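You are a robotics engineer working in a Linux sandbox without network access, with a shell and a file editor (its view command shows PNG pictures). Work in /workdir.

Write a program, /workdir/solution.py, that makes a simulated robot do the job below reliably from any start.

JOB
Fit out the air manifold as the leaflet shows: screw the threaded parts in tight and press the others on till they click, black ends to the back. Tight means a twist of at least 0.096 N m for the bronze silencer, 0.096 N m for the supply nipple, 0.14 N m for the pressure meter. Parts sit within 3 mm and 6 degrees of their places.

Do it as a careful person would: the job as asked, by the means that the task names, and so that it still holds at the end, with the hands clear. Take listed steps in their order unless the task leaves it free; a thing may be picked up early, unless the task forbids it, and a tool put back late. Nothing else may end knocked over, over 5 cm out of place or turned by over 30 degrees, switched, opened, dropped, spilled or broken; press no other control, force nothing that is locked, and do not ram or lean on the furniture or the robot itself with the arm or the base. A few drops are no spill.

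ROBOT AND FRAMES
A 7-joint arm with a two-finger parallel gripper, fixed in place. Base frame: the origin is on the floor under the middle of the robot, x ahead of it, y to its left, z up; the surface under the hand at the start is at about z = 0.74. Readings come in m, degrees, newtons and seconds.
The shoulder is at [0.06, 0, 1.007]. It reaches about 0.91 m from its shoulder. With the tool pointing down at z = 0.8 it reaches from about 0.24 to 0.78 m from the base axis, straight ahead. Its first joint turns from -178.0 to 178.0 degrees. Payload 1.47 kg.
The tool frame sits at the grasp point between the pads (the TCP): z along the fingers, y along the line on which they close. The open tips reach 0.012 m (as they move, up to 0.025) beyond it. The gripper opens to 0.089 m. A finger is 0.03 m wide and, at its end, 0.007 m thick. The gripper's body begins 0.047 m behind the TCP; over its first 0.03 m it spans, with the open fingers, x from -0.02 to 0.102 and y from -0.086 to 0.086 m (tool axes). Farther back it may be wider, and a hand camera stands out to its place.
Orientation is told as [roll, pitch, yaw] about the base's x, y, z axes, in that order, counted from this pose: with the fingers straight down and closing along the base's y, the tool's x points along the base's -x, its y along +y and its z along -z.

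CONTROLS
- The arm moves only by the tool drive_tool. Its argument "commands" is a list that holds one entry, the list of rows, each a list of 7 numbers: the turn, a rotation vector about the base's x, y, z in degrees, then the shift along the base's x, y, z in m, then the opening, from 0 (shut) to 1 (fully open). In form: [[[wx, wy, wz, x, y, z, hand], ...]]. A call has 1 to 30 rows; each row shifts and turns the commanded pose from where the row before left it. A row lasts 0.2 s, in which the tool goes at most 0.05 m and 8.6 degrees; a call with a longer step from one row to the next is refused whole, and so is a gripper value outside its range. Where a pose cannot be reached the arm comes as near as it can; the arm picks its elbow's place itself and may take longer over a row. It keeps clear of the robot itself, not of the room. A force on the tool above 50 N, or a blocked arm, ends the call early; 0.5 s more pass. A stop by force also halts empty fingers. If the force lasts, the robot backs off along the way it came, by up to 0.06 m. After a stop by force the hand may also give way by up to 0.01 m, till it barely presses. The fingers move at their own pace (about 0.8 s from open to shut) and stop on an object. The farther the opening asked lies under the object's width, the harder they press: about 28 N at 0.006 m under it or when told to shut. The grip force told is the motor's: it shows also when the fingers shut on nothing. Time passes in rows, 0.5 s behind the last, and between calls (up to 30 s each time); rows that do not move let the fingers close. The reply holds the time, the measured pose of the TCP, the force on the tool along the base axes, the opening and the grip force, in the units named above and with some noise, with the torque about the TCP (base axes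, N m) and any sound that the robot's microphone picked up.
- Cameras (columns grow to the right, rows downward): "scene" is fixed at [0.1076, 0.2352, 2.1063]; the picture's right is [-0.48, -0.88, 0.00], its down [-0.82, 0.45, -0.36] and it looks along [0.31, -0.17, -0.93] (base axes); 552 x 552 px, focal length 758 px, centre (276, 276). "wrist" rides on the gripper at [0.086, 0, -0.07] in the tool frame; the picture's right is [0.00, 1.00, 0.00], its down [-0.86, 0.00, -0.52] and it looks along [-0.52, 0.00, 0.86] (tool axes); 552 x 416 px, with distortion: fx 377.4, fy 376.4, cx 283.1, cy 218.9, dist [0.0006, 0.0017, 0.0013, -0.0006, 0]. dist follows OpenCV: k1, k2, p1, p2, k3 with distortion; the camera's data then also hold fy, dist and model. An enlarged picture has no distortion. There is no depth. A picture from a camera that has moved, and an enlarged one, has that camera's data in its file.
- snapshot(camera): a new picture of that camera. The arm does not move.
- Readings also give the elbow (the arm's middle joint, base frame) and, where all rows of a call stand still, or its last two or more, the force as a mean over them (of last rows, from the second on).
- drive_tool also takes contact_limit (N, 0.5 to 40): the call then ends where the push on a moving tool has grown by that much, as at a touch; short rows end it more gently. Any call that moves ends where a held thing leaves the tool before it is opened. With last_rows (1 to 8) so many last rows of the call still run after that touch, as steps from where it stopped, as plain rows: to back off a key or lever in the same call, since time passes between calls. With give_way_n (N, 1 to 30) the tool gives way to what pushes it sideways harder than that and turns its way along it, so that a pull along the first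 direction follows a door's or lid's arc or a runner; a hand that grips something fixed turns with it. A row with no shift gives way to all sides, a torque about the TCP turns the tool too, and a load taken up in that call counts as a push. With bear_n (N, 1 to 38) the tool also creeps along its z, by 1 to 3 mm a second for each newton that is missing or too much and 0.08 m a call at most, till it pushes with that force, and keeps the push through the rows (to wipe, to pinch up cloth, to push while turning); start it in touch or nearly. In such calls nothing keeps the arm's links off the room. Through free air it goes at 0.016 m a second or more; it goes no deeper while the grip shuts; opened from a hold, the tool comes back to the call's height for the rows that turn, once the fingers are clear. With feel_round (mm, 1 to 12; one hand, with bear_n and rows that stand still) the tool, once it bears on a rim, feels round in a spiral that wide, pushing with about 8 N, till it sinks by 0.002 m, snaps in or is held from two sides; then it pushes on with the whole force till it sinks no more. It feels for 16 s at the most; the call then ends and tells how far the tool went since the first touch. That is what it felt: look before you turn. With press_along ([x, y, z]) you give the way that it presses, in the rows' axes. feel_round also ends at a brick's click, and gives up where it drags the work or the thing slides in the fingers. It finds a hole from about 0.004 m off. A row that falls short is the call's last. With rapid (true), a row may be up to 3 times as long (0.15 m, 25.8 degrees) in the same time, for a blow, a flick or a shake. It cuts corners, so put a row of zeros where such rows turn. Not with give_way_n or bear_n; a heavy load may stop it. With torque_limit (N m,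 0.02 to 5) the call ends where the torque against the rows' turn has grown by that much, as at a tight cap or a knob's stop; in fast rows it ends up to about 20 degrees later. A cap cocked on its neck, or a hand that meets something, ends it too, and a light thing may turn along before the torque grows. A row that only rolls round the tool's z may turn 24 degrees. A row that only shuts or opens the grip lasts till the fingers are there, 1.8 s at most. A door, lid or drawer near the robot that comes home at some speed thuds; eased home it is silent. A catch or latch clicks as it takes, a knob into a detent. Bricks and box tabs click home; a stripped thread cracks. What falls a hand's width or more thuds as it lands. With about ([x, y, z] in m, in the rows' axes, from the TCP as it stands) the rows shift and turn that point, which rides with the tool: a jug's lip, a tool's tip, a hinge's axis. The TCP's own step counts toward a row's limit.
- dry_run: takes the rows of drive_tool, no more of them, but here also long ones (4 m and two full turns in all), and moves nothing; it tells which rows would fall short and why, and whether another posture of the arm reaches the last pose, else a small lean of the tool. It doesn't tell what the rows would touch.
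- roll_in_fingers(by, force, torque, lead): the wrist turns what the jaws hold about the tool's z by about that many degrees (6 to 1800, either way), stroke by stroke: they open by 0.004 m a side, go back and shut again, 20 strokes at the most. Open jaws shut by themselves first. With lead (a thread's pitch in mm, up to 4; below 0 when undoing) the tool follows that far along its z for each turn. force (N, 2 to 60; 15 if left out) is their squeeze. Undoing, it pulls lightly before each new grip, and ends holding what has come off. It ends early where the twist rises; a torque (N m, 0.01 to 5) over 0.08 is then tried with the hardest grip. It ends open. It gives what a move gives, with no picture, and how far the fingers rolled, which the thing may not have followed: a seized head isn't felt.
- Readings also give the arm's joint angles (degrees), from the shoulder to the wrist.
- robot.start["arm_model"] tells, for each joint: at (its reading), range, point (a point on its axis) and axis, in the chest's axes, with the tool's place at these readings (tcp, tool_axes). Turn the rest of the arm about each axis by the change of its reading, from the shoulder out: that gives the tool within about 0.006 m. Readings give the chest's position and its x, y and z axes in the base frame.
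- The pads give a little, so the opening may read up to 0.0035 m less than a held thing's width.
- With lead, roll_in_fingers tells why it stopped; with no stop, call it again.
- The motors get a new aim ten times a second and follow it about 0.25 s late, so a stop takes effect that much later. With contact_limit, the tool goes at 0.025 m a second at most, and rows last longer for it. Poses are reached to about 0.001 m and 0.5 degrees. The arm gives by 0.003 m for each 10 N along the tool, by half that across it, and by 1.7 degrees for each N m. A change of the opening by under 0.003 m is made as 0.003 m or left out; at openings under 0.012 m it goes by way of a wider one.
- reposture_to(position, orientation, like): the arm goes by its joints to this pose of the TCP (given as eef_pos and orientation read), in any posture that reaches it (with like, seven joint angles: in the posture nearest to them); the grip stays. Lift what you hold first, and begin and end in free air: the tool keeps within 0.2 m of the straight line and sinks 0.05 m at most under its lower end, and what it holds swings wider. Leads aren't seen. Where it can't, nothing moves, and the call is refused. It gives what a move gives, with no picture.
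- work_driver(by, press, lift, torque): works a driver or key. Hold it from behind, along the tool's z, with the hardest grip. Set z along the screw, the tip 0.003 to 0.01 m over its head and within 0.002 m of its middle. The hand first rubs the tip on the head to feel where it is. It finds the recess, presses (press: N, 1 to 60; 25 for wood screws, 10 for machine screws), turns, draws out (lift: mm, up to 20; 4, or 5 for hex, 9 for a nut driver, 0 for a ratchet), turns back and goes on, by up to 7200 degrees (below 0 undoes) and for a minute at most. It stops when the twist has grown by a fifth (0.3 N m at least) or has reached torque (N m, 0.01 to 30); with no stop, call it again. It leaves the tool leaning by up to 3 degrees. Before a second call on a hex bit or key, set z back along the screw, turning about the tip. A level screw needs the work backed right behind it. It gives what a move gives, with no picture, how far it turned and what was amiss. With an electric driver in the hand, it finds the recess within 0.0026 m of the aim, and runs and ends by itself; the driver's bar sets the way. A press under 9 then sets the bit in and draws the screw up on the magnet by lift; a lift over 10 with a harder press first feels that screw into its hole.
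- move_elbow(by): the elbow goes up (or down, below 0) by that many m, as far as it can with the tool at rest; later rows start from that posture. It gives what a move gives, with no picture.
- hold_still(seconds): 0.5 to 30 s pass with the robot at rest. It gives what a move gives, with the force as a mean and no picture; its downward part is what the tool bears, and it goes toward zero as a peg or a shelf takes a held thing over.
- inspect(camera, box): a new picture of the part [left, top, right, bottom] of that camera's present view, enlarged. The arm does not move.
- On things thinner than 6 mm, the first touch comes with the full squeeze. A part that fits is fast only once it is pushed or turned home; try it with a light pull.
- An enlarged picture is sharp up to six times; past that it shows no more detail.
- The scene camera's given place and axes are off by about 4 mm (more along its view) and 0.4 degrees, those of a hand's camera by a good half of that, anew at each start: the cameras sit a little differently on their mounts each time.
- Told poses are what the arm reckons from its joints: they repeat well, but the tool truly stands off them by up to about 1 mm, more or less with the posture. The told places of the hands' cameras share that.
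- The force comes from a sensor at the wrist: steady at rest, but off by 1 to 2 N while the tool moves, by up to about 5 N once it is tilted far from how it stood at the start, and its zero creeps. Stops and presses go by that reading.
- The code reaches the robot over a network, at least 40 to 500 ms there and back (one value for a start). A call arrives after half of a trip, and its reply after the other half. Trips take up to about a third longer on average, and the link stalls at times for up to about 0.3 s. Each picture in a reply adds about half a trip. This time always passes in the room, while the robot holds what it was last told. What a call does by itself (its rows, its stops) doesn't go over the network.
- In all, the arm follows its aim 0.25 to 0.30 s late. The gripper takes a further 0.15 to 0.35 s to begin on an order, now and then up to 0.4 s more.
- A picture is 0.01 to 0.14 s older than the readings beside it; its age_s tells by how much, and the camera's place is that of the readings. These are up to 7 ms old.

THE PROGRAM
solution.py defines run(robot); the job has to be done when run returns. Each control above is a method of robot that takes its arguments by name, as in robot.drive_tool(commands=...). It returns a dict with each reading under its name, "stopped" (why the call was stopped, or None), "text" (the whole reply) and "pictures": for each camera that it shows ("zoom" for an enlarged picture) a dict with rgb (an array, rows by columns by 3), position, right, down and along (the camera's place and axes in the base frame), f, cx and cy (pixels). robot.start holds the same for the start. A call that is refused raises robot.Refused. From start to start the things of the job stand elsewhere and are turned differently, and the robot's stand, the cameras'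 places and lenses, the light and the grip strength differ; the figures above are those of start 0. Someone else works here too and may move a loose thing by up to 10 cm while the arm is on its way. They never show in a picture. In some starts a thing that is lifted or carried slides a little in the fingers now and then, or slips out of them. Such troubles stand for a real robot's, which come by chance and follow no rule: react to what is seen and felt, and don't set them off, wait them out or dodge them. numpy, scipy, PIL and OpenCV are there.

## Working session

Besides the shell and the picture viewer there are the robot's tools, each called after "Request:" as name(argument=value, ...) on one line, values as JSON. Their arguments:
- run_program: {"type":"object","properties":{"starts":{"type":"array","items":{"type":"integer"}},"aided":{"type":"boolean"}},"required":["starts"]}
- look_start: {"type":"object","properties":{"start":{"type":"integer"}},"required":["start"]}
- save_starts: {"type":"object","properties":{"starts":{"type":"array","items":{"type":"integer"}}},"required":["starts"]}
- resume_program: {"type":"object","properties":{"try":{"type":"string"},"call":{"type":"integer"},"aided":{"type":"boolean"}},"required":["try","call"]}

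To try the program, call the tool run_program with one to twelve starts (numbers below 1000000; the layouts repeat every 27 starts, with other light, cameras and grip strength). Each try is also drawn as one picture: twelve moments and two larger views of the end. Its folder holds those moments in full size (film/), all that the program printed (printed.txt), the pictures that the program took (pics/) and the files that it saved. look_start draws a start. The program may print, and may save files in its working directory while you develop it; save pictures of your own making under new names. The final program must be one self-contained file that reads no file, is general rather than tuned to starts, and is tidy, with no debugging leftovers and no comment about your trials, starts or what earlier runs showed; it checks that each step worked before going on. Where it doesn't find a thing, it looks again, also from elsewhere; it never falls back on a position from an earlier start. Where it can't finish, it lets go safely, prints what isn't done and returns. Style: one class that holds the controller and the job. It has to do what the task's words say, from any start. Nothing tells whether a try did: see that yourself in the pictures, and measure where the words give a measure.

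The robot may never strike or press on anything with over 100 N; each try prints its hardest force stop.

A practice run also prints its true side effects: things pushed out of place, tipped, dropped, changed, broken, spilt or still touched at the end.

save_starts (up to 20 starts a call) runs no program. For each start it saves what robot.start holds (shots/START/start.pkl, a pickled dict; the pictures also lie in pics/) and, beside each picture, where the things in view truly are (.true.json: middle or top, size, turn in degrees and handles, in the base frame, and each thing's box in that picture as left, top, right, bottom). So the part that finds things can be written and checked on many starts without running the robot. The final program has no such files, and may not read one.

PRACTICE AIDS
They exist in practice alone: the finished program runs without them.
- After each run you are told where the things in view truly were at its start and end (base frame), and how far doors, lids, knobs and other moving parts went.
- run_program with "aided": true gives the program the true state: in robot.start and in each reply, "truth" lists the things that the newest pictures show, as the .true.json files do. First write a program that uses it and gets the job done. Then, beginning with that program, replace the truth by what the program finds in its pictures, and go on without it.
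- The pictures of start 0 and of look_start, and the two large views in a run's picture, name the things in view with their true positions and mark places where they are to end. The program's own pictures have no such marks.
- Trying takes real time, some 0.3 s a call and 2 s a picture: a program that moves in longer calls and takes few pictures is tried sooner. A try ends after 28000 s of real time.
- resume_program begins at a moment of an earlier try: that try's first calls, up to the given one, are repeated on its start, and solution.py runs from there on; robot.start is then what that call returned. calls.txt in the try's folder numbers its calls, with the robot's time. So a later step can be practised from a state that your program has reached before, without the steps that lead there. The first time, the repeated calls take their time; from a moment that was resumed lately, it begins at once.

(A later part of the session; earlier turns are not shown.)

```bash
cd /workdir; ls runs; grep -h -E "no |refused" runs/0{08,09,1?}_*/out.txt | cut -c1-250| head -20; head -20 runs/008*/out.txt; du -sh runs; df -h . | tail -1
```

```text
003_start1
004_start0
005_start0
006_start0
007_start0
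008_start1
008_start10
008_start11
008_start14
008_start17
008_start23
008_start24
008_start26
008_start3
008_start5
008_start8
008_start9
no view [ 0.85  -0.251  0.748]
no view [ 0.85  -0.251  0.748]
no view [ 0.75  -0.193  0.75 ]
no view [ 0.75  -0.193  0.75 ]
no view [ 0.835 -0.295  0.749]
no view [ 0.835 -0.295  0.749]
no view [0.795 0.343 0.752]
no view [0.795 0.343 0.752]
no view [0.836 0.285 0.749]
no view [0.836 0.285 0.749]
no view [0.795 0.241 0.752]
no view [0.795 0.241 0.752]
no view [ 0.801 -0.237  0.759]
no view [ 0.801 -0.237  0.759]
no view [ 0.835 -0.262  0.749]
no view [ 0.835 -0.262  0.749]
no view [ 0.758 -0.097  0.75 ]
no view [ 0.758 -0.097  0.75 ]
no view [ 0.772 -0.256  0.75 ]
no view [ 0.772 -0.256  0.75 ]
==> runs/008_start1/out.txt <==
2.2 [  18.  -15.  -28.  118.  -11.   73. -140.] [-0.  0.  0. -0.  0.  0. -0.] None
3.9 [ -31.   -4.   -1.  111.    1.   74. -122.] [ 2.  0. -2.  0. -0. -0.  0.] None
6.6 [ -34.   15.   -1.   93.   23.   64. -140.] [ 2.  0. -2. -1.  0.  1.  0.] None
10.3 [  -6.    9.   -0.   96.   23.   69. -106.] [-1. -0.  1.  0. -0. -0.  0.] None
14.1 [ -8.   3.   0. 100.  19.  90. -97.] [ 0.  0. -0. -0. -0.  0. -0.] None
16.9 [  24.   17.    1.   84.   29.   90. -112.] [-1.  0.  2. -0. -1. -0.  0.] None
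19.8 [ 22.  14.   2.  97.  31.  47. -87.] [ 3.  0. -3. -0.  1.  1. -0.] None
22.4 [   0.   13.   -2.  105.   19.   63. -100.] [-0. -0. -0.  0.  0. -0. -0.] None
26.1 [-11.  13.   2. 110.  27.  52. -19.] [ 2.  0. -2. -0.  1.  0. -0.] None
28.5 [-31.  16.  -1. 107.  13.  43. -40.] [ 0.  0. -1. -0.  0.  1.  0.] None
32.4 [-32.   6.  -3. 128.   7.  24.  55.] [ 7.  0. -7.  0.  2. -0. -2.] None
35.0 [-46.  31.   2. 101.  11.  26.  42.] [ 1.  0. -1. -0.  1.  0. -1.] None
37.7 [-34.  35.  -3.  94. -20.  34.  21.] [ 1. -0. -1.  0.  1. -0. -1.] None
no view [ 0.85  -0.251  0.748]
no view [ 0.85  -0.251  0.748]
no view [ 0.75  -0.193  0.75 ]
no view [ 0.75  -0.193  0.75 ]
40.6 [-20.   8.  -1. 127.  -1.  44.  25.] [-0. -0.  0.  0. -1. -0.  1.] None
44.4 [-17.   7.  -1. 128.   2.  44. -64.] [-1.  0.  1. -0. -0. -0. -0.] None
47.2 [-17.  10.  -0. 127.  10.  28. -26.] [ 2.  0. -2. -0.  0.  0.  0.] None

==> runs/008_start10/out.txt <==
2.4 [-83. -26.  39. 110.  22.  81. 132.] [ 3.  1. -2.  0. -1. -1.  1.] None
4.3 [-54.  -6.   1. 112.  -1.  74. 127.] [ 1. -0. -1.  0. -0.  0.  0.] None
7.7 [-33.  13.   5.  97. -20.  55. 122.] [ 1.  0. -1. -0.  0.  1. -0.] None
12.2 [  3.   9.   3.  96. -24.  69. 107.] [-0.  0.  0. -0. -0.  0.  0.] None
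17.4 [  8.   3.   0. 100. -19.  90.  97.] [-4.  0.  4.  0. -0.  0.  0.] None
21.9 [ 43.  10.   2.  92. -17.  79.  93.] [-1. -0.  1.  0. -0. -0. -0.] None
27.3 [ 39.  20.   1.  87. -35.  60. 103.] [ 2.  0. -2. -0.  1. -0. -0.] None
31.6 [ 11.  15.  -2. 103. -17.  66. 107.] [ 1. -0. -1.  0.  0. -0.  0.] None
35.8 [ 38.  23.  -1. 110. -57.  75. 106.] [-0. -0.  0.  0.  0. -0.  0.] None
39.3 [ -8.  28.   0.  96. -47.  69. 102.] [ 1. -0. -1.  0.  1. -1. -0.] None
42.8 [-33.  23.  -1.  95.  -1.  63. 101.] [ 1. -0. -2.  0.  1. -0. -0.] None
45.7 [-31.  34.  -1.  88. -17.  63. 112.] [-0. -0.  0. -0. -0.  0.  0.] None
50.0 [-25.  31.  -4.  97. -27.  51.  28.] [-0.  0.  0. -0. -0.  0. -0.] None
55.4 [ -35.   47.    1.   76.   41.   44. -110.] [-1.  0.  1. -0. -1. -0.  1.] None
58.3 [ -41.   53.    3.   67.   48.   55. -115.] [-1. -0.  2.  0. -1. -0.  1.] None
no view [ 0.835 -0.295  0.749]
no view [ 0.835 -0.295  0.749]
62.1 [ -43.   43.    5.   77.   47.   56. -114.] [-0. -0.  0.  0. -0. -0. -0.] None
64.3 [ -38.   37.    3.   82.   38.   82. -141.] [-1.  0.  1.  0. -1. -0.  0.] None
65.5 [ -37.   46.    4.   76.   37.   80. -141.] [-1.  0.  1. -0. -1. -0.  0.] None

==> runs/008_start11/out.txt <==
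2.5 [  22.  -26.  -22.  115.  -15.   86. -132.] [-0.  0.  0. -0.  0.  0. -0.] None
4.5 [ -31.   -4.   -1.  111.    1.   74. -122.] [ 3. -0. -3.  0. -0. -0.  0.] None
9.1 [ -34.   15.   -1.   93.   23.   64. -140.] [ 3.  0. -4. -0.  1.  1. -1.] None
13.1 [  -6.    9.   -0.   96.   23.   69. -106.] [-0. -0.  0. -0. -0.  0.  0.] None
16.8 [ -8.   3.   0. 100.  19.  90. -97.] [ 1. -0. -1.  0.  0. -0. -0.] None
21.1 [  24.   17.    1.   84.   29.   90. -112.] [-1. -0.  1. -0. -0.  0.  0.] None
26.5 [ 22.  15.   2.  97.  31.  47. -87.] [ 3.  0. -3. -0.  1.  1. -1.] None
30.1 [   0.   13.   -2.  105.   19.   63. -100.] [-0. -0.  0.  0.  0. -0. -0.] None
34.5 [-11.  13.   2. 110.  27.  52. -19.] [ 3.  0. -3. -0.  1.  0. -0.] None
38.6 [-31.  16.  -1. 107.  13.  43. -40.] [ 1.  0. -1. -0.  0.  0. -0.] None
44.2 [-32.   6.  -3. 128.   7.  24.  55.] [ 8.  0. -8.  0.  2. -0. -1.] None
47.9 [-36.  22.   0. 112.  -5.  30.  13.] [ 1.  0. -1. -0.  1.  0. -1.] None
51.6 [-21.  26.  -3. 109. -43.  40.   0.] [ 1. -0. -1.  0.  1. -0. -0.] None
55.3 [-29.  10.  -3. 125.   0.  44.  13.] [-2. -0.  3. -0. -1.  0.  1.] None
60.0 [-30.   8.   1. 127.   2.  45. -76.] [-6.  0.  6.  0. -1. -0.  1.] None
63.6 [-31.  19.   6. 117.  38.  33. -81.] [ 0.  0. -0. -0.  0.  0. -0.] None
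65.4 [-25.  31.   5. 107.  76.  21. -87.] [-0. -0.  1.  0.  0. -0. -0.] None
68.5 [-25.  21.   3. 113.  71.  23. -80.] [-0. -0.  0.  0.  0. -0. -0.] None
74.1 [-11.  26.  -9.  98.  12.  44. 154.] [ 1. -0. -1.  0.  1. -0. -1.] None
75.3 [-12.  35.  -8.  93.  14.  40. 153.] [ 1.  0. -1.  0.  1. -0. -1.] None

==> runs/008_start14/out.txt <==
2.3 [  23.  -26.  -22.  116.  -15.   85. -131.] [-0.  0.  0. -0.  0.  0. -0.] None
4.2 [ -31.   -4.   -1.  111.    1.   74. -122.] [ 3. -0. -3.  0. -0. -0.  0.] None
7.7 [ -34.   15.   -1.   93.   23.   64. -140.] [ 3.  0. -4. -0.  1.  0. -0.] None
11.1 [  -6.    9.   -0.   96.   23.   69. -106.] [-1. -0.  1.  0. -0. -0.  0.] None
14.9 [ -8.   3.   0. 100.  19.  90. -97.] [ 0. -0. -1.  1.  0. -0. -0.] None
18.1 [  24.   17.    1.   84.   29.   90. -112.] [-2.  0.  3. -1. -1.  0.  0.] None
21.8 [ 22.  15.   2.  96.  31.  47. -87.] [ 2. -0. -2.  0.  1.  0. -1.] None
24.8 [   0.   13.   -2.  105.   19.   63. -100.] [-0. -0. -0.  0.  1. -0. -1.] None
28.7 [-11.  13.   2. 110.  27.  52. -19.] [ 2.  0. -3. -0.  0.  0. -0.] None
31.5 [-31.  16.  -1. 107.  13.  43. -40.] [ 0. -0. -1.  0.  1.  0. -1.] None
35.6 [-32.   6.  -3. 128.   7.  24.  55.] [ 7. -0. -7.  0.  2. -0. -1.] None
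38.8 [-28.  31.  -3.  99. -23.  34.  29.] [ 2. -0. -2.  0.  2. -1. -1.] None
43.0 [-29.  27.  -3. 106. -25.  32. 128.] [ 0.  0.  0. -0. -0.  0.  0.] None
45.8 [-26.  17.  -0. 114. -19.  56. 120.] [-1. -0.  1.  0. -0. -0.  1.] None
49.7 [-24.  16.   4. 119. -32.  48.  41.] [-0. -0.  0.  0. -0.  0.  0.] None
53.5 [-21.  23.   2. 113.  35.  30. -37.] [-0. -0.  0.  0. -1. -0.  1.] None
56.0 [ -17.   30.    1.  107.  102.   12. -114.] [ 1. -0. -1.  0.  0.  1. -0.] None
58.3 [ -17.   30.    1.  107.  102.   12. -114.] [ 1. -0. -1.  0.  0.  1.  0.] None
61.2 [-11.  28.  -3. 111.  86.  19. -89.] [-1. -0.  1.  0.  0. -0. -0.] None
64.4 [-10.  28.  -1. 118.  51.   1. -58.] [-1.  0.  1.  0. -2. -0.  2.] None

==> runs/008_start17/out.txt <==
2.5 [-53.  -6.   0. 112.  -1.  74. 127.] [ 3.  0. -3. -0. -0.  0.  0.] None
5.9 [-33.  13.   5.  97. -20.  55. 122.] [ 2.  0. -2. -1.  1.  0. -0.] None
9.9 [  3.   9.   3.  96. -24.  69. 107.] [-0. -0.  0.  0. -0. -0.  0.] None
13.5 [  8.   3.   0. 100. -19.  90.  97.] [-4. -0.  4.  0. -0. -0.  0.] None
16.5 [ 43.  10.   2.  92. -17.  79.  93.] [-3.  0.  3. -0. -0.  0.  0.] None
19.8 [ 39.  20.   1.  87. -35.  60. 103.] [ 1. -0. -1.  0.  0. -0. -0.] None
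22.9 [ 11.  15.  -2. 103. -17.  66. 107.] [ 1.  0. -1.  0.  0. -0. -0.] None
25.9 [ 38.  23.  -1. 110. -57.  75. 106.] [-0.  0.  0.  0. -0.  0.  0.] None
28.9 [ -8.  28.   0.  96. -47.  69. 102.] [ 1.  0. -1.  0.  1. -0. -0.] None
31.9 [-33.  23.  -1.  95.  -1.  63. 101.] [ 1. -0. -2.  0.  1. -0. -0.] None
34.5 [-30.  41.  -3.  80. -24.  57. 118.] [ 0.  0. -0. -1.  0.  0. -1.] None
38.7 [-29.  47.  -3.  71. -23.  59.  19.] [-0.  0.  1. -0. -1.  0.  0.] None
41.6 [-41.  40.   3.  79. -24.  72.  56.] [ 1. -0. -2.  0.  2. -0. -1.] None
45.4 [-41.  38.  -3.  81. -10.  74. 139.] [ 2.  0. -2. -0.  2.  0. -1.] None
47.8 [-38.  36.  -2.  83.  -5.  83. 138.] [ 1. -0. -1. -0.  1. -0. -0.] None
52.6 [-40.  34.  -3.  88.   2.  72.   1.] [-1.  0.  1. -0. -1.  0.  1.] None
55.9 [-43.  46.   8.  78.  36.  44. -57.] [-0.  0.  0. -0. -1.  0.  1.] None
59.0 [-36.  45.   4.  76.  21.  47. -93.] [ 0.  0. -0. -0. -0.  0.  0.] None
61.8 [-46.  20.  -1. 108.  11.  73. -92.] [ 2. -0. -3.  0.  1. -0. -1.] None
64.6 [-67.  13.  -3. 126.  45.  66. -90.] [ 4.  0. -4. -0.  1.  1. -0.] None

==> runs/008_start23/out.txt <==
2.2 [   8.  -12.   -0.  120.    1.   72. -127.] [-0. -0. -0.  0.  0.  0. -1.] None
4.0 [ -31.   -4.   -1.  111.    1.   74. -122.] [ 4. -0. -4.  0.  0. -0. -0.] None
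7.8 [ -34.   15.   -1.   93.   23.   64. -140.] [-0.  0.  0. -0. -1.  0.  1.] None
13.1 [  -6.    9.   -0.   96.   23.   69. -106.] [-1.  0.  2. -0. -0.  0.  0.] None
18.5 [ -8.   3.   0. 100.  19.  90. -97.] [-0. -0.  0.  0.  0. -0. -0.] None
22.0 [  24.   17.    2.   84.   29.   90. -112.] [-1.  0.  2. -0. -1. -0.  0.] None
27.5 [ 22.  15.   2.  97.  31.  47. -87.] [ 3. -0. -3.  0.  1.  0. -1.] None
31.2 [   0.   13.   -2.  105.   19.   63. -100.] [ 0. -0.  0.  0.  0. -0. -0.] None
35.6 [-11.  13.   2. 110.  27.  52. -19.] [ 3.  0. -4. -0.  1.  0. -0.] None
39.1 [-31.  16.  -1. 108.  13.  43. -40.] [ 0.  0. -1. -0.  0.  0. -0.] None
43.8 [-32.   6.  -3. 128.   7.  24.  55.] [ 6.  0. -6. -0.  2.  0. -1.] None
no view [ 0.801 -0.237  0.759]
no view [ 0.801 -0.237  0.759]
48.4 [-21.  29.   1. 101.   9.  35. -27.] [ 0.  0. -0.  0. -0. -0.  0.] None
53.5 [ -26.   26.    3.  107.   28.   36. -141.] [-2.  0.  3.  0. -2. -1.  1.] None
56.9 [ -36.   16.    5.  114.   15.   59. -130.] [ 0.  0. -1.  0.  0. -0. -0.] None
61.3 [-39.  17.   2. 116.  27.  54. -49.] [ 1.  0. -1. -0.  0.  0. -0.] None
65.4 [-10.  24.  -3. 117.  92.  18. -95.] [-0.  0.  0. -0. -0.  0.  0.] None
68.5 [-10.  14.  -4. 123.  81.  18. -84.] [ 0.  0. -0.  0. -0.  0. -0.] None
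71.9 [ -5.  16.  -8. 116.  46.  29.  38.] [ 1.  0. -1.  0.  1. -0. -1.] None

==> runs/008_start24/out.txt <==
2.4 [  20.  -14.  -21.  120.   -8.   73. -132.] [-0.  0. -0. -0.  0.  0. -0.] None
4.4 [ -31.   -4.   -1.  111.    1.   74. -122.] [ 5.  0. -5. -0. -0.  0.  0.] None
7.6 [ -34.   15.   -1.   93.   23.   64. -140.] [-0. -0.  0.  0.  0. -0.  0.] None
10.9 [  -6.    9.   -0.   96.   23.   69. -106.] [-0. -0.  0.  0. -0. -1.  0.] None
14.5 [ -8.   3.   0. 100.  19.  90. -97.] [ 1. -0. -1.  0.  0. -0. -0.] None
18.5 [  24.   17.    1.   84.   29.   90. -112.] [-2.  0.  2. -0. -1.  0.  0.] None
22.8 [ 22.  14.   2.  97.  31.  47. -87.] [ 2.  0. -3. -0.  1.  0. -1.] None
26.2 [   0.   13.   -2.  105.   19.   63. -100.] [-0. -0.  0.  0. -0. -0. -0.] None
30.2 [-11.  13.   2. 110.  27.  52. -19.] [ 0.  0. -0. -0.  0.  0. -0.] None
33.7 [-31.  16.  -1. 107.  13.  43. -40.] [ 1. -0. -1.  0.  1. -0. -0.] None
38.7 [-32.   6.  -3. 128.   7.  24.  55.] [ 8.  0. -8. -0.  2.  0. -2.] None
42.0 [-40.  15.  -0. 122.  -3.  26.   7.] [ 3.  0. -3.  0.  2. -0. -1.] None
46.6 [-46.  15.  -1. 122.  18.  35. 119.] [ 2.  0. -2. -0.  1.  0. -0.] None
no view [ 0.835 -0.262  0.749]
no view [ 0.835 -0.262  0.749]
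49.5 [-24.   4.   3. 131.  -2.  45. 116.] [-3. -0.  3.  0. -1. -0.  1.] None
53.6 [-23.   8.   3. 127.  -1.  44.  26.] [ 0. -0. -0.  0.  0. -0. -0.] None
56.4 [-15.  14.   4. 120. -18.  33.  47.] [ 2.  0. -2. -0.  1. -0. -0.] None
59.7 [-19.  17.  -3. 116.  20.  44.  98.] [ 1.  0. -1. -0.  0.  0. -0.] None
62.5 [-16.  31.  -2.  97.  18.  48. 105.] [ 1.  0. -1. -0.  1.  1. -0.] None

==> runs/008_start26/out.txt <==
2.5 [  30.  -22.  -31.  117.  -17.   77. -130.] [-1. -0.  0.  0.  0. -0. -1.] None
4.6 [ -31.   -4.   -1.  111.    1.   74. -122.] [ 1.  0. -1. -0. -0.  0.  0.] None
7.7 [ -34.   15.   -1.   93.   23.   64. -140.] [ 2.  0. -2. -1.  1.  1. -0.] None
11.8 [  -6.    9.   -0.   96.   23.   69. -106.] [-1.  0.  1. -0. -0.  0.  0.] None
15.2 [ -8.   3.   0. 100.  19.  90. -97.] [ 0. -0. -0.  0.  0. -0.  0.] None
18.9 [  24.   17.    2.   84.   29.   90. -112.] [-2.  0.  2. -0. -1.  0.  1.] None
23.4 [ 22.  14.   2.  97.  31.  47. -87.] [ 2.  0. -3. -0.  1.  1. -1.] None
26.4 [   0.   13.   -2.  105.   19.   63. -100.] [-0. -0.  0.  0.  0. -0. -0.] None
30.6 [-11.  13.   2. 110.  27.  52. -19.] [ 2.  0. -2. -0.  0.  0.  0.] None
34.3 [-31.  16.  -1. 108.  13.  43. -40.] [ 1.  0. -1. -0.  0.  0. -0.] None
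39.5 [-32.   6.  -3. 128.   7.  24.  55.] [ 8.  0. -8.  0.  2.  0. -2.] None
43.1 [-32.  36.  -3.  85.  20.  41.   3.] [ 0.  0. -0. -1. -0.  1.  0.] None
45.0 [-40.  66.   5.  42.  30.  58. -48.] [-1.  1.  2. -1. -2.  0.  1.] None
48.8 [ -43.   68.    3.   42.   44.   65. -108.] [-1.  1.  2. -1. -2. -0.  1.] None
52.2 [ -43.   45.    4.   81.   51.   61. -114.] [-0. -0.  1.  1. -0. -1. -0.] None
55.3 [ -24.   31.   -6.  101.   54.   37. -120.] [-1.  0.  1.  0. -0. -0. -0.] None
58.7 [ -40.   15.   -3.  120.   14.   78. -136.] [ 1. -0. -1.  0.  0. -0. -0.] None
61.8 [ -17.   -2.   -1.  138.  -14.   63. -138.] [-8.  0.  8.  0. -0. -0. -0.] None
65.2 [ -26.   31.    3.   94.   26.   57. -132.] [-1.  0.  1. -0. -1.  0.  0.] None
70.4 [-28.  29.  -0. 103.  42.  46.  -4.] [-0.  0.  0. -0. -0. -0.  0.] None

==> runs/008_start3/out.txt <==
2.5 [  14.  -13.  -11.  115.   -3.   78. -131.] [ 0.  0. -0. -0.  0.  0. -0.] None
4.4 [ -31.   -4.   -1.  111.    1.   74. -122.] [ 3. -0. -3.  0. -0. -0.  0.] None
7.7 [ -34.   15.   -1.   93.   23.   64. -140.] [ 3.  0. -3. -0.  1.  1. -0.] None
11.2 [  -6.    9.   -0.   96.   23.   69. -106.] [-1. -0.  1.  0. -0. -0.  0.] None
14.7 [ -8.   3.   0. 100.  19.  90. -97.] [ 0. -0. -0.  0.  0. -0.  0.] None
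18.9 [  24.   17.    1.   84.   29.   90. -112.] [-2. -0.  2.  0. -1. -0.  0.] None
23.6 [ 22.  14.   2.  97.  31.  47. -87.] [ 2. -0. -3.  0.  1.  0. -1.] None
26.8 [   0.   13.   -2.  105.   19.   63. -100.] [-0. -0.  0.  0.  1. -0. -0.] None
30.9 [-11.  13.   2. 110.  27.  52. -19.] [ 2.  0. -2. -0.  0.  0.  0.] None
34.5 [-31.  16.  -1. 107.  13.  43. -40.] [ 1.  0. -1. -0.  0.  0.  0.] None
39.6 [-32.   6.  -3. 128.   7.  24.  55.] [ 7.  0. -7. -0.  1.  0. -1.] None
43.9 [-28.  40.  -1.  84.  10.  45. 146.] [-0.  0.  1. -0. -1.  0.  0.] None
46.5 [-28.  31.  -0.  89.   9.  48. 146.] [ 0. -0. -1.  0.  0. -0. -0.] None
51.4 [-42.  33.   8.  91.  37.  43. -56.] [-1.  0.  1. -0. -1.  0.  0.] None
52.5 [-41.  43.   8.  84.  37.  41. -57.] [-1.  0.  1. -0. -1.  0.  0.] None
56.0 [-43.   4.   0. 134.  28.  52. -56.] [-1. -0.  1.  1.  0. -0.  0.] None
58.9 [-28.  -4.   2. 142.   2.  42. -72.] [-7. -0.  7.  0.  1. -0. -0.] None
61.8 [-19.  12.  -4. 124.  25.  41. -87.] [ 0.  0.  0. -0. -1.  0.  1.] None
65.8 [-20.   7.  -4. 135.  37.  26.  -6.] [ 6.  0. -6. -0.  1.  0. -1.] None
69.1 [-15.   5.   1. 129.  -4.  59. -12.] [ 8. -0. -8.  0.  1. -0. -1.] None

==> runs/008_start5/out.txt <==
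3.4 [ -31.   -4.   -1.  111.    1.   74. -122.] [ 5. -0. -5.  0. -0. -0.  1.] None
8.5 [ -34.   15.   -1.   93.   23.   64. -140.] [-1.  0.  1. -0. -0.  0. -0.] None
12.3 [  -6.    9.   -0.   96.   23.   69. -106.] [-0. -0.  1.  0. -1. -0.  1.] None
15.6 [ -8.   3.   0. 100.  19.  90. -97.] [ 1. -0. -1.  0.  0. -0. -0.] None
18.8 [  24.   17.    1.   84.   29.   90. -112.] [-1.  0.  2. -0. -1.  0.  0.] None
22.8 [ 22.  15.   2.  97.  31.  47. -87.] [ 3. -0. -3. -0.  1.  0. -1.] None
27.6 [   0.   13.   -2.  105.   19.   63. -100.] [-0. -0.  0.  0. -0. -0.  0.] None
32.5 [-11.  13.   2. 110.  27.  52. -19.] [ 0.  0. -0. -0.  0.  0. -0.] None
35.4 [-31.  16.  -1. 107.  13.  43. -40.] [ 0.  0. -0. -0.  0.  0. -0.] None
39.8 [-32.   6.  -3. 128.   7.  24.  55.] [ 5. -0. -5.  0.  1. -0. -1.] None
43.0 [-30.  27.  -4. 106. -24.  31.  28.] [-1.  0.  1. -0. -1.  1.  0.] None
47.5 [-33.  23.  -3. 112. -27.  30. 127.] [ 1. -0. -1.  0.  1. -0. -0.] None
50.5 [-29.  41.   0.  90. -26.  22. 137.] [ 2.  0. -2.  0.  2. -0. -1.] None
54.5 [-28.  48.  -3.  73.   5.  36.  62.] [ 1.  0. -1.  0.  1. -0. -1.] None
57.2 [-27.  38.  -5.  82.   6.  38.  61.] [ 0. -0. -0.  0.  0. -0. -0.] None
58.7 [-25.  38.  -6.  74.   3.  68.  60.] [-0. -0.  0.  0. -0.  0.  0.] None
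59.9 [-25.  46.  -5.  68.   3.  66.  60.] [-0.  0.  0. -1. -0.  0.  0.] None
64.0 [-12.  47.  -0.  72. -36.  71. 142.] [ 1. -0. -1.  0.  1. -1. -0.] None
67.1 [-13.  33.  -0.  98. -39.  81. 139.] [ 1. -0. -2.  1.  1. -1. -0.] None
70.5 [-42.  32.  -2.  88.   8.  81. 127.] [ 1.  0. -1. -0.  0.  0. -0.] None

==> runs/008_start8/out.txt <==
2.6 [-54.  -6.   1. 112.  -1.  74. 127.] [ 0.  0. -0. -0. -0.  0. -0.] None
6.3 [-32.  13.   5.  97. -20.  55. 122.] [ 1.  0. -1. -1.  0.  1. -0.] None
11.1 [  3.   9.   3.  96. -24.  69. 107.] [ 1.  0. -1. -0. -0.  0.  0.] None
15.2 [  8.   3.   0. 100. -19.  90.  97.] [-3. -0.  3.  0. -0. -0.  0.] None
19.1 [ 43.  10.   2.  92. -17.  79.  93.] [-2.  0.  2. -0. -1.  0.  0.] None
23.1 [ 39.  20.   1.  87. -35.  60. 103.] [ 1.  0. -1. -0.  1.  0. -1.] None
28.5 [ 11.  15.  -2. 103. -17.  66. 107.] [ 1.  0. -1. -0.  0.  0. -0.] None
33.0 [ 38.  23.  -1. 110. -57.  75. 106.] [-1. -0.  1.  0.  0.  0. -0.] None
36.7 [ -8.  28.   0.  96. -47.  69. 102.] [ 2.  0. -2.  0.  1. -1. -1.] None
41.2 [-33.  23.  -1.  95.  -1.  63. 101.] [ 2.  0. -2. -0.  1. -0. -1.] None
44.5 [-36.  39.  -3.  80.   1.  61.  96.] [ 1.  0. -1. -0.  1.  0. -1.] None
48.1 [-23.  41.   1.  82. -40.  64.  84.] [-0.  0. -0. -0.  0.  0. -0.] None
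51.9 [-28.  43.   3.  79. -26.  45. 131.] [ 2.  0. -2. -0.  2. -0. -1.] None
57.1 [-38.  53.  -0.  62.  23.  54.   1.] [-0.  0.  1. -0. -1.  0.  0.] None
61.0 [-35.  14.  -0. 117.  -0.  48.  10.] [ 1. -0. -2.  0.  1. -0. -1.] None
65.6 [-34.  12.   1. 120.   1.  48. -79.] [-2.  0.  2. -0. -1.  0.  0.] None
no view [ 0.816 -0.255  0.749]
no view [ 0.816 -0.255  0.749]
69.0 [-30.  32.   3.  90.  18.  54. -83.] [-0.  0.  1.  0. -0. -0.  0.] None
72.6 [-43.  33.   2.  98.  52.  54. -66.] [-0.  0.  0.  0. -0. -0.  0.] None

==> runs/008_start9/out.txt <==
2.5 [-53.  -6.   0. 112.  -1.  74. 127.] [ 7.  0. -6. -0. -1.  0.  1.] None
5.0 [-33.  13.   5.  97. -20.  55. 122.] [ 1.  0. -0. -1.  0.  0.  0.] None
8.9 [  3.   9.   3.  96. -24.  69. 107.] [-0. -0.  0.  0.  0. -0. -0.] None
11.4 [  8.   3.   0. 100. -19.  90.  97.] [-4. -0.  4.  0. -0. -0. -0.] None
14.2 [ 43.  10.   2.  92. -17.  79.  93.] [-1.  0.  1.  0. -0.  0.  0.] None
17.6 [ 39.  20.   1.  87. -35.  60. 103.] [ 2. -0. -3.  0.  1. -0. -1.] None
20.4 [ 11.  15.  -2. 103. -17.  66. 107.] [ 0. -0. -1.  0.  0. -0. -0.] None
23.2 [ 38.  23.  -1. 110. -57.  75. 106.] [-0. -0.  0.  0.  0. -0. -0.] None
26.8 [ -8.  28.   0.  96. -47.  69. 102.] [ 2. -0. -2.  0.  1. -0. -0.] None
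30.4 [-33.  23.  -1.  95.  -1.  63. 101.] [ 2. -0. -2.  0.  1. -0. -1.] None
32.8 [-37.  26.  -1. 100. -19.  57. 108.] [ 1. -0. -1.  0.  1. -0. -1.] None
36.3 [-33.  23.  -1. 109. -30.  45.  26.] [-2.  0.  2. -0. -1.  0.  0.] None
39.6 [-33.  55.  -0.  64.  26.  37.  47.] [ 0.  0. -0. -0.  0.  0.  0.] None
41.6 [-33.  55.  -0.  64.  26.  37.  47.] [ 0.  0. -0. -0.  0.  0.  0.] None
44.1 [-37.  35.  -1.  86.  -0.  58.  53.] [ 1.  0. -1. -0.  1.  0. -0.] None
46.6 [-23.  34.  -3.  92. -26.  53.  29.] [-0.  0.  0. -0. -0.  0. -0.] None
no view [ 0.812 -0.287  0.759]
no view [ 0.812 -0.287  0.759]
49.6 [-28.  37.  -2.  90.   9.  47. -16.] [-0. -0.  0. -0. -0.  0.  0.] None
51.2 [-32.  40.  -0.  87.  45.  41. -60.] [-1.  0.  1. -0. -1. -0.  1.] None
680M	runs
/dev/vda        252G  2.1G   80G   3% /grep: runs/009_*/out.txt: No such file or directory
grep: runs/01?_*/out.txt: No such file or directory
```

```bash
cd /workdir; ls . dev dev/src runs; cat dev/src/a_geom.py
```

```text
.:
dev
pics
runs
shots
solution.py
start0
tmp

dev:
__pycache__
base.py
cal0.npy
collect.py
geo.py
kin.py
mont.py
showlog.py
src
t1.py
t2.py
t3.py
t4.py

dev/src:
__pycache__
a_geom.py

runs:
003_start1
004_start0
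005_start0
006_start0
007_start0
008_start1
008_start10
008_start11
008_start14
008_start17
008_start23
008_start24
008_start26
008_start3
008_start5
008_start8
008_start9
"""Fits out the air manifold: finds each part, stands it up if it lies, and screws or presses it home."""
from types import SimpleNamespace as Record

import cv2
import numpy as np
from scipy.spatial import cKDTree
from scipy.spatial.transform import Rotation

MM = 0.001
X, Y, Z = np.eye(3)
FINGERS_DOWN = np.diag([-1.0, 1.0, -1.0])
FULL_OPENING = 0.0889
CAMERA_PLACE = np.array([0.086, 0.0, -0.07])
CAMERA_AXES = np.array([[0.0, 1.0, 0.0], [-0.8548, 0.0, -0.5189], [-0.5189, 0.0, 0.8548]]).T


# ---------------------------------------------------------------- poses (4 x 4, also stacked)

def unit(v):
    return v / np.linalg.norm(v, axis=-1, keepdims=True).clip(1e-9)


def pose(place=(0, 0, 0), axes=np.eye(3)):
    place, axes = np.asarray(place, float), np.asarray(axes, float)
    out = np.zeros(np.broadcast_shapes(place.shape[:-1], axes.shape[:-2]) + (4, 4))
    out[..., :3, :3], out[..., :3, 3], out[..., 3, 3] = axes, place, 1
    return out


def turn(axis, degrees):
    vectors = np.radians(np.asarray(degrees, float))[..., None] * axis
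    return pose(axes=Rotation.from_rotvec(vectors).as_matrix())


def inverse(frame):
    axes = np.swapaxes(frame[..., :3, :3], -1, -2)
    return pose(-(axes @ frame[..., :3, 3:])[..., 0], axes)


def carry(frame, points):
    return np.asarray(points) @ frame[:3, :3].T + frame[:3, 3]


def raised(frame, height):
    return pose(np.multiply.outer(height, Z)) @ frame


def turned_at(point, rotation):
    return pose(point) @ rotation @ pose(-np.asarray(point))


def turn_between(first, second):
    """The rotation vector, in degrees about the base's axes, that leads from one pose to another."""
    return Rotation.from_matrix(second[:3, :3] @ first[:3, :3].T).as_rotvec(degrees=True)


def angle(a, b):
    return np.degrees(np.arccos(np.clip(np.sum(unit(a) * unit(b), axis=-1), -1, 1)))


def axes_along(z, y):
    z = unit(z)
    x = unit(np.cross(y, z))
    return np.stack([x, np.cross(z, x), z], axis=-1)


def nudge(step):
    """A small motion given as three shifts and three turns in radians."""
    step = np.asarray(step)
    return pose(step[..., :3], Rotation.from_rotvec(step[..., 3:]).as_matrix())


# ---------------------------------------------------------------- solids
# A solid is a prism: its frame, and three half sizes plus a radius that rounds it about its z.

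def box(x0, x1, y0, y1, z0, z1):
    low, high = np.array([x0, y0, z0]) * MM, np.array([x1, y1, z1]) * MM
    return pose((low + high) / 2)[None], np.append(np.abs(high - low) / 2, 0)[None]


def rod(diameter, z0, z1, x=0, y=0):
    return pose(np.array([x, y, (z0 + z1) / 2]) * MM)[None], np.array([[0, 0, z1 - z0, diameter]]) * MM / 2


def joined(solids):
    frames, sizes = zip(*solids)
    return np.concatenate(frames, axis=-3), np.concatenate(sizes)


def placed(frame, solids, margin=0.0):
    sizes = solids[1]
    round_ = sizes[:, 3:] > 0
    return frame[..., None, :, :] @ solids[0], sizes + margin * np.where(round_, [0, 0, 1, 1], [1, 1, 1, 0])


def extent(axes, sizes, directions):
    local = directions @ axes
    return (np.abs(local) @ sizes[..., :3, None])[..., 0] + sizes[..., 3:] * np.hypot(local[..., 0], local[..., 1])


def clearance(moving, fixed, enough=0.02):
    """For each of many placings of the moving solids, their least distance to the fixed ones."""
    (frames, sizes), (fixed_frames, fixed_sizes) = moving, fixed
    frames = frames.reshape((-1,) + frames.shape[-3:])
    half, fixed_half = (s[:, :3] + s[:, 3:] * [1, 1, 0] for s in (sizes, fixed_sizes))
    offsets = frames[:, :, None, :3, 3] - fixed_frames[:, :3, 3]
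    local = np.einsum('nkmi,mij->nkmj', offsets, fixed_frames[:, :3, :3], optimize=True)
    outside = local - local.clip(-fixed_half, fixed_half)
    near = np.linalg.norm(outside, axis=-1) < np.linalg.norm(half, axis=1)[:, None] + enough
    n, k, m = np.nonzero(near)
    a, b, offset = frames[n, k, :3, :3], fixed_frames[m, :3, :3], offsets[n, k, m]
    rows_a, rows_b = a.transpose(0, 2, 1), b.transpose(0, 2, 1)
    radial = [offset - r[:, 2] * np.sum(offset * r[:, 2], axis=1, keepdims=True) for r in (rows_a, rows_b)]
    directions = unit(np.concatenate([rows_a, rows_b, np.cross(rows_a[:, :, None], rows_b[:, None]).reshape(-1, 9, 3),
                                      np.stack(radial + [(b @ outside[n, k, m, :, None])[..., 0]], axis=1)], axis=1))
    gaps = (np.abs(directions @ offset[..., None])[..., 0]
            - extent(a, sizes[k], directions) - extent(b, fixed_sizes[m], directions))
    gaps[np.linalg.norm(directions, axis=-1) < 0.5] = -1
    least = np.full(len(frames), enough)
    np.minimum.at(least, n, gaps.max(axis=1))
    return least


def tip_reach(opening):
    """How far the fingertips stand beyond the TCP; the fingers swing forward as they close."""
    return np.sqrt(0.055 ** 2 - (opening / 2 - 0.009) ** 2) - 0.030


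def finger_solids(opening, closing_to=None):
    """The fingers and their linkage, with the room that they sweep in closing."""
    inner = opening if closing_to is None else closing_to
    y0, y1, tip = inner / 2 / MM, opening / 2 / MM, tip_reach(inner) / MM
    return joined(solid for s in (1, -1) for solid in (
        box(-15.5, 15.5, s * y0, s * (y1 + 7), tip - 43, tip),
        box(-9, 9, s * y1, s * (y1 + 12), tip - 43, tip - 9),
        box(-13, 13, s * y1, s * (y1 + 24), tip - 60, tip - 39),
        box(-11, 11, s * y1, s * (y1 + 42), -100, tip - 54)))


PALM = joined([box(-23, 23, -56, 56, -80, -45), box(-41, 41, -58, 58, -152, -72), box(-62, -35, -26, 26, -140, -82),
               box(68, 118, -20, 20, -108, -56), box(35, 90, -10, 10, -135, -85), rod(104, -320, -150)])


# ---------------------------------------------------------------- the arm

def arm_from(start):
    """The arm's axes in the base frame, and a table of postures that seeds the inverse kinematics."""
    model = start['arm_model']
    chest = pose(start['chest position'], np.transpose(start['chest axes']))
    axes = unit(np.array(model['axis']) @ chest[:3, :3].T)
    low, high = np.radians(model['range']).T
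    low, high = np.maximum(low + 0.17, np.radians([-120, -80, -180, 30, -180, -75, -180])), high - 0.17
    high[[0, 3]] = np.radians([120, 160])
    arm = Record(zero=np.radians(model['at']), low=low, high=high, axes=axes, points=carry(chest, model['point']),
                 cross=np.array([np.cross(np.eye(3), axis) for axis in axes]),
                 tool=chest @ pose(model['tcp'], Rotation.from_matrix(np.transpose(model['tool_axes'])).as_matrix()))
    postures = np.random.default_rng(0).uniform(low, high, (200000, 7)) * [0.8, 1, 0.1, 1, 1, 1, 1]
    tools = np.concatenate([forward(arm, chunk)[0] for chunk in np.split(postures, 20)])
    useful = (tools[:, 2, 2] < 0.2) & (tools[:, 0, 3] > 0.1) & (np.abs(tools[:, 2, 3] - 0.95) < 0.35)
    arm.postures, arm.tree = postures[useful], cKDTree(pose_key(tools[useful]))
    return arm


def pose_key(tools):
    return np.hstack([tools[:, :3, 3], 0.15 * tools[:, :3, 1], 0.3 * tools[:, :3, 2]])


def forward(arm, postures):
    """The tool's pose, and a point and the axis of every joint, for each posture."""
    count = len(postures)
    axes, shift = np.tile(np.eye(3), (count, 1, 1)), np.zeros((count, 3))
    points, directions = np.empty((2, count, 7, 3))
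    change = (postures - arm.zero)[:, :, None, None]
    turns = np.eye(3) + np.sin(change) * arm.cross + (1 - np.cos(change)) * (arm.cross @ arm.cross)
    for j in range(7):
        points[:, j], directions[:, j] = axes @ arm.points[j] + shift, axes @ arm.axes[j]
        axes = axes @ turns[:, j]
        shift = points[:, j] - axes @ arm.points[j]
    return pose(shift, axes) @ arm.tool, points, directions


def follow(arm, goals, postures, rounds=10, relax=0):
    """Postures near the given ones that reach the goals, and whether they do.

    The first `relax` rounds also draw the elbow up and the joints away from their stops."""
    for step in range(rounds):
        tools, points, directions = forward(arm, postures)
        twist = np.cross(tools[:, :3, :3], goals[:, :3, :3], axis=1).sum(axis=2) / 2
        error = np.hstack([goals[:, :3, 3] - tools[:, :3, 3], 0.25 * twist])[..., None]
        columns = np.concatenate([np.cross(directions, tools[:, None, :3, 3] - points), 0.25 * directions], axis=2)
        rows = columns.transpose(0, 2, 1)
        drift = np.zeros_like(postures)
        if step < relax:
            drift -= 0.4 * (postures - postures.clip(arm.low + 0.25, arm.high - 0.25))
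            drift[:, 2] -= 0.3 * postures[:, 2]
        damping = (1e-3 if step < relax else 3e-5) * np.eye(6)
        change = (columns @ np.linalg.solve(rows @ columns + damping, error - rows @ drift[..., None]))[..., 0] + drift
        change *= np.minimum(1, 0.5 / np.abs(change).max(axis=1, keepdims=True).clip(1e-9))
        postures = (postures + change).clip(arm.low, arm.high)
    return postures, (np.linalg.norm(error[..., 0], axis=1) < 0.0004) & (np.sum(tools * goals, axis=(1, 2)) > 0) & (
        np.sum(tools[:, :3, :3] * goals[:, :3, :3], axis=(1, 2)) > 2)


def strain(arm, postures):
    """How awkward postures are: elbow swung aside, joints near their stops, arm stretched or wrist straight."""
    near_stop = np.abs(postures - postures.clip(arm.low + 0.3, arm.high - 0.3)).sum(axis=1)
    return (0.6 * np.abs(postures[:, 2]) + 3 * near_stop + 0.15 * np.abs(postures[:, 4])
            + 4 * (0.45 - np.abs(postures[:, 5])).clip(0) + 0.5 * (postures[:, 5] < 0))


def link_solids(arm, postures):
    """The upper arm, the forearm and the wrist's housing."""
    _, points, directions = forward(arm, postures)
    frames = [pose((points[:, a] + points[:, b]) / 2, axes_along(points[:, b] - points[:, a], directions[:, 3]))
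              for a, b in ((1, 3), (3, 5))]
    frames.append(pose(points[:, 5], axes_along(directions[:, 5], directions[:, 4])))
    return np.stack(frames, axis=1), np.array([[0, 0, 0.2, 0.1], [0, 0, 0.175, 0.09], [0, 0, 0.095, 0.06]])
```

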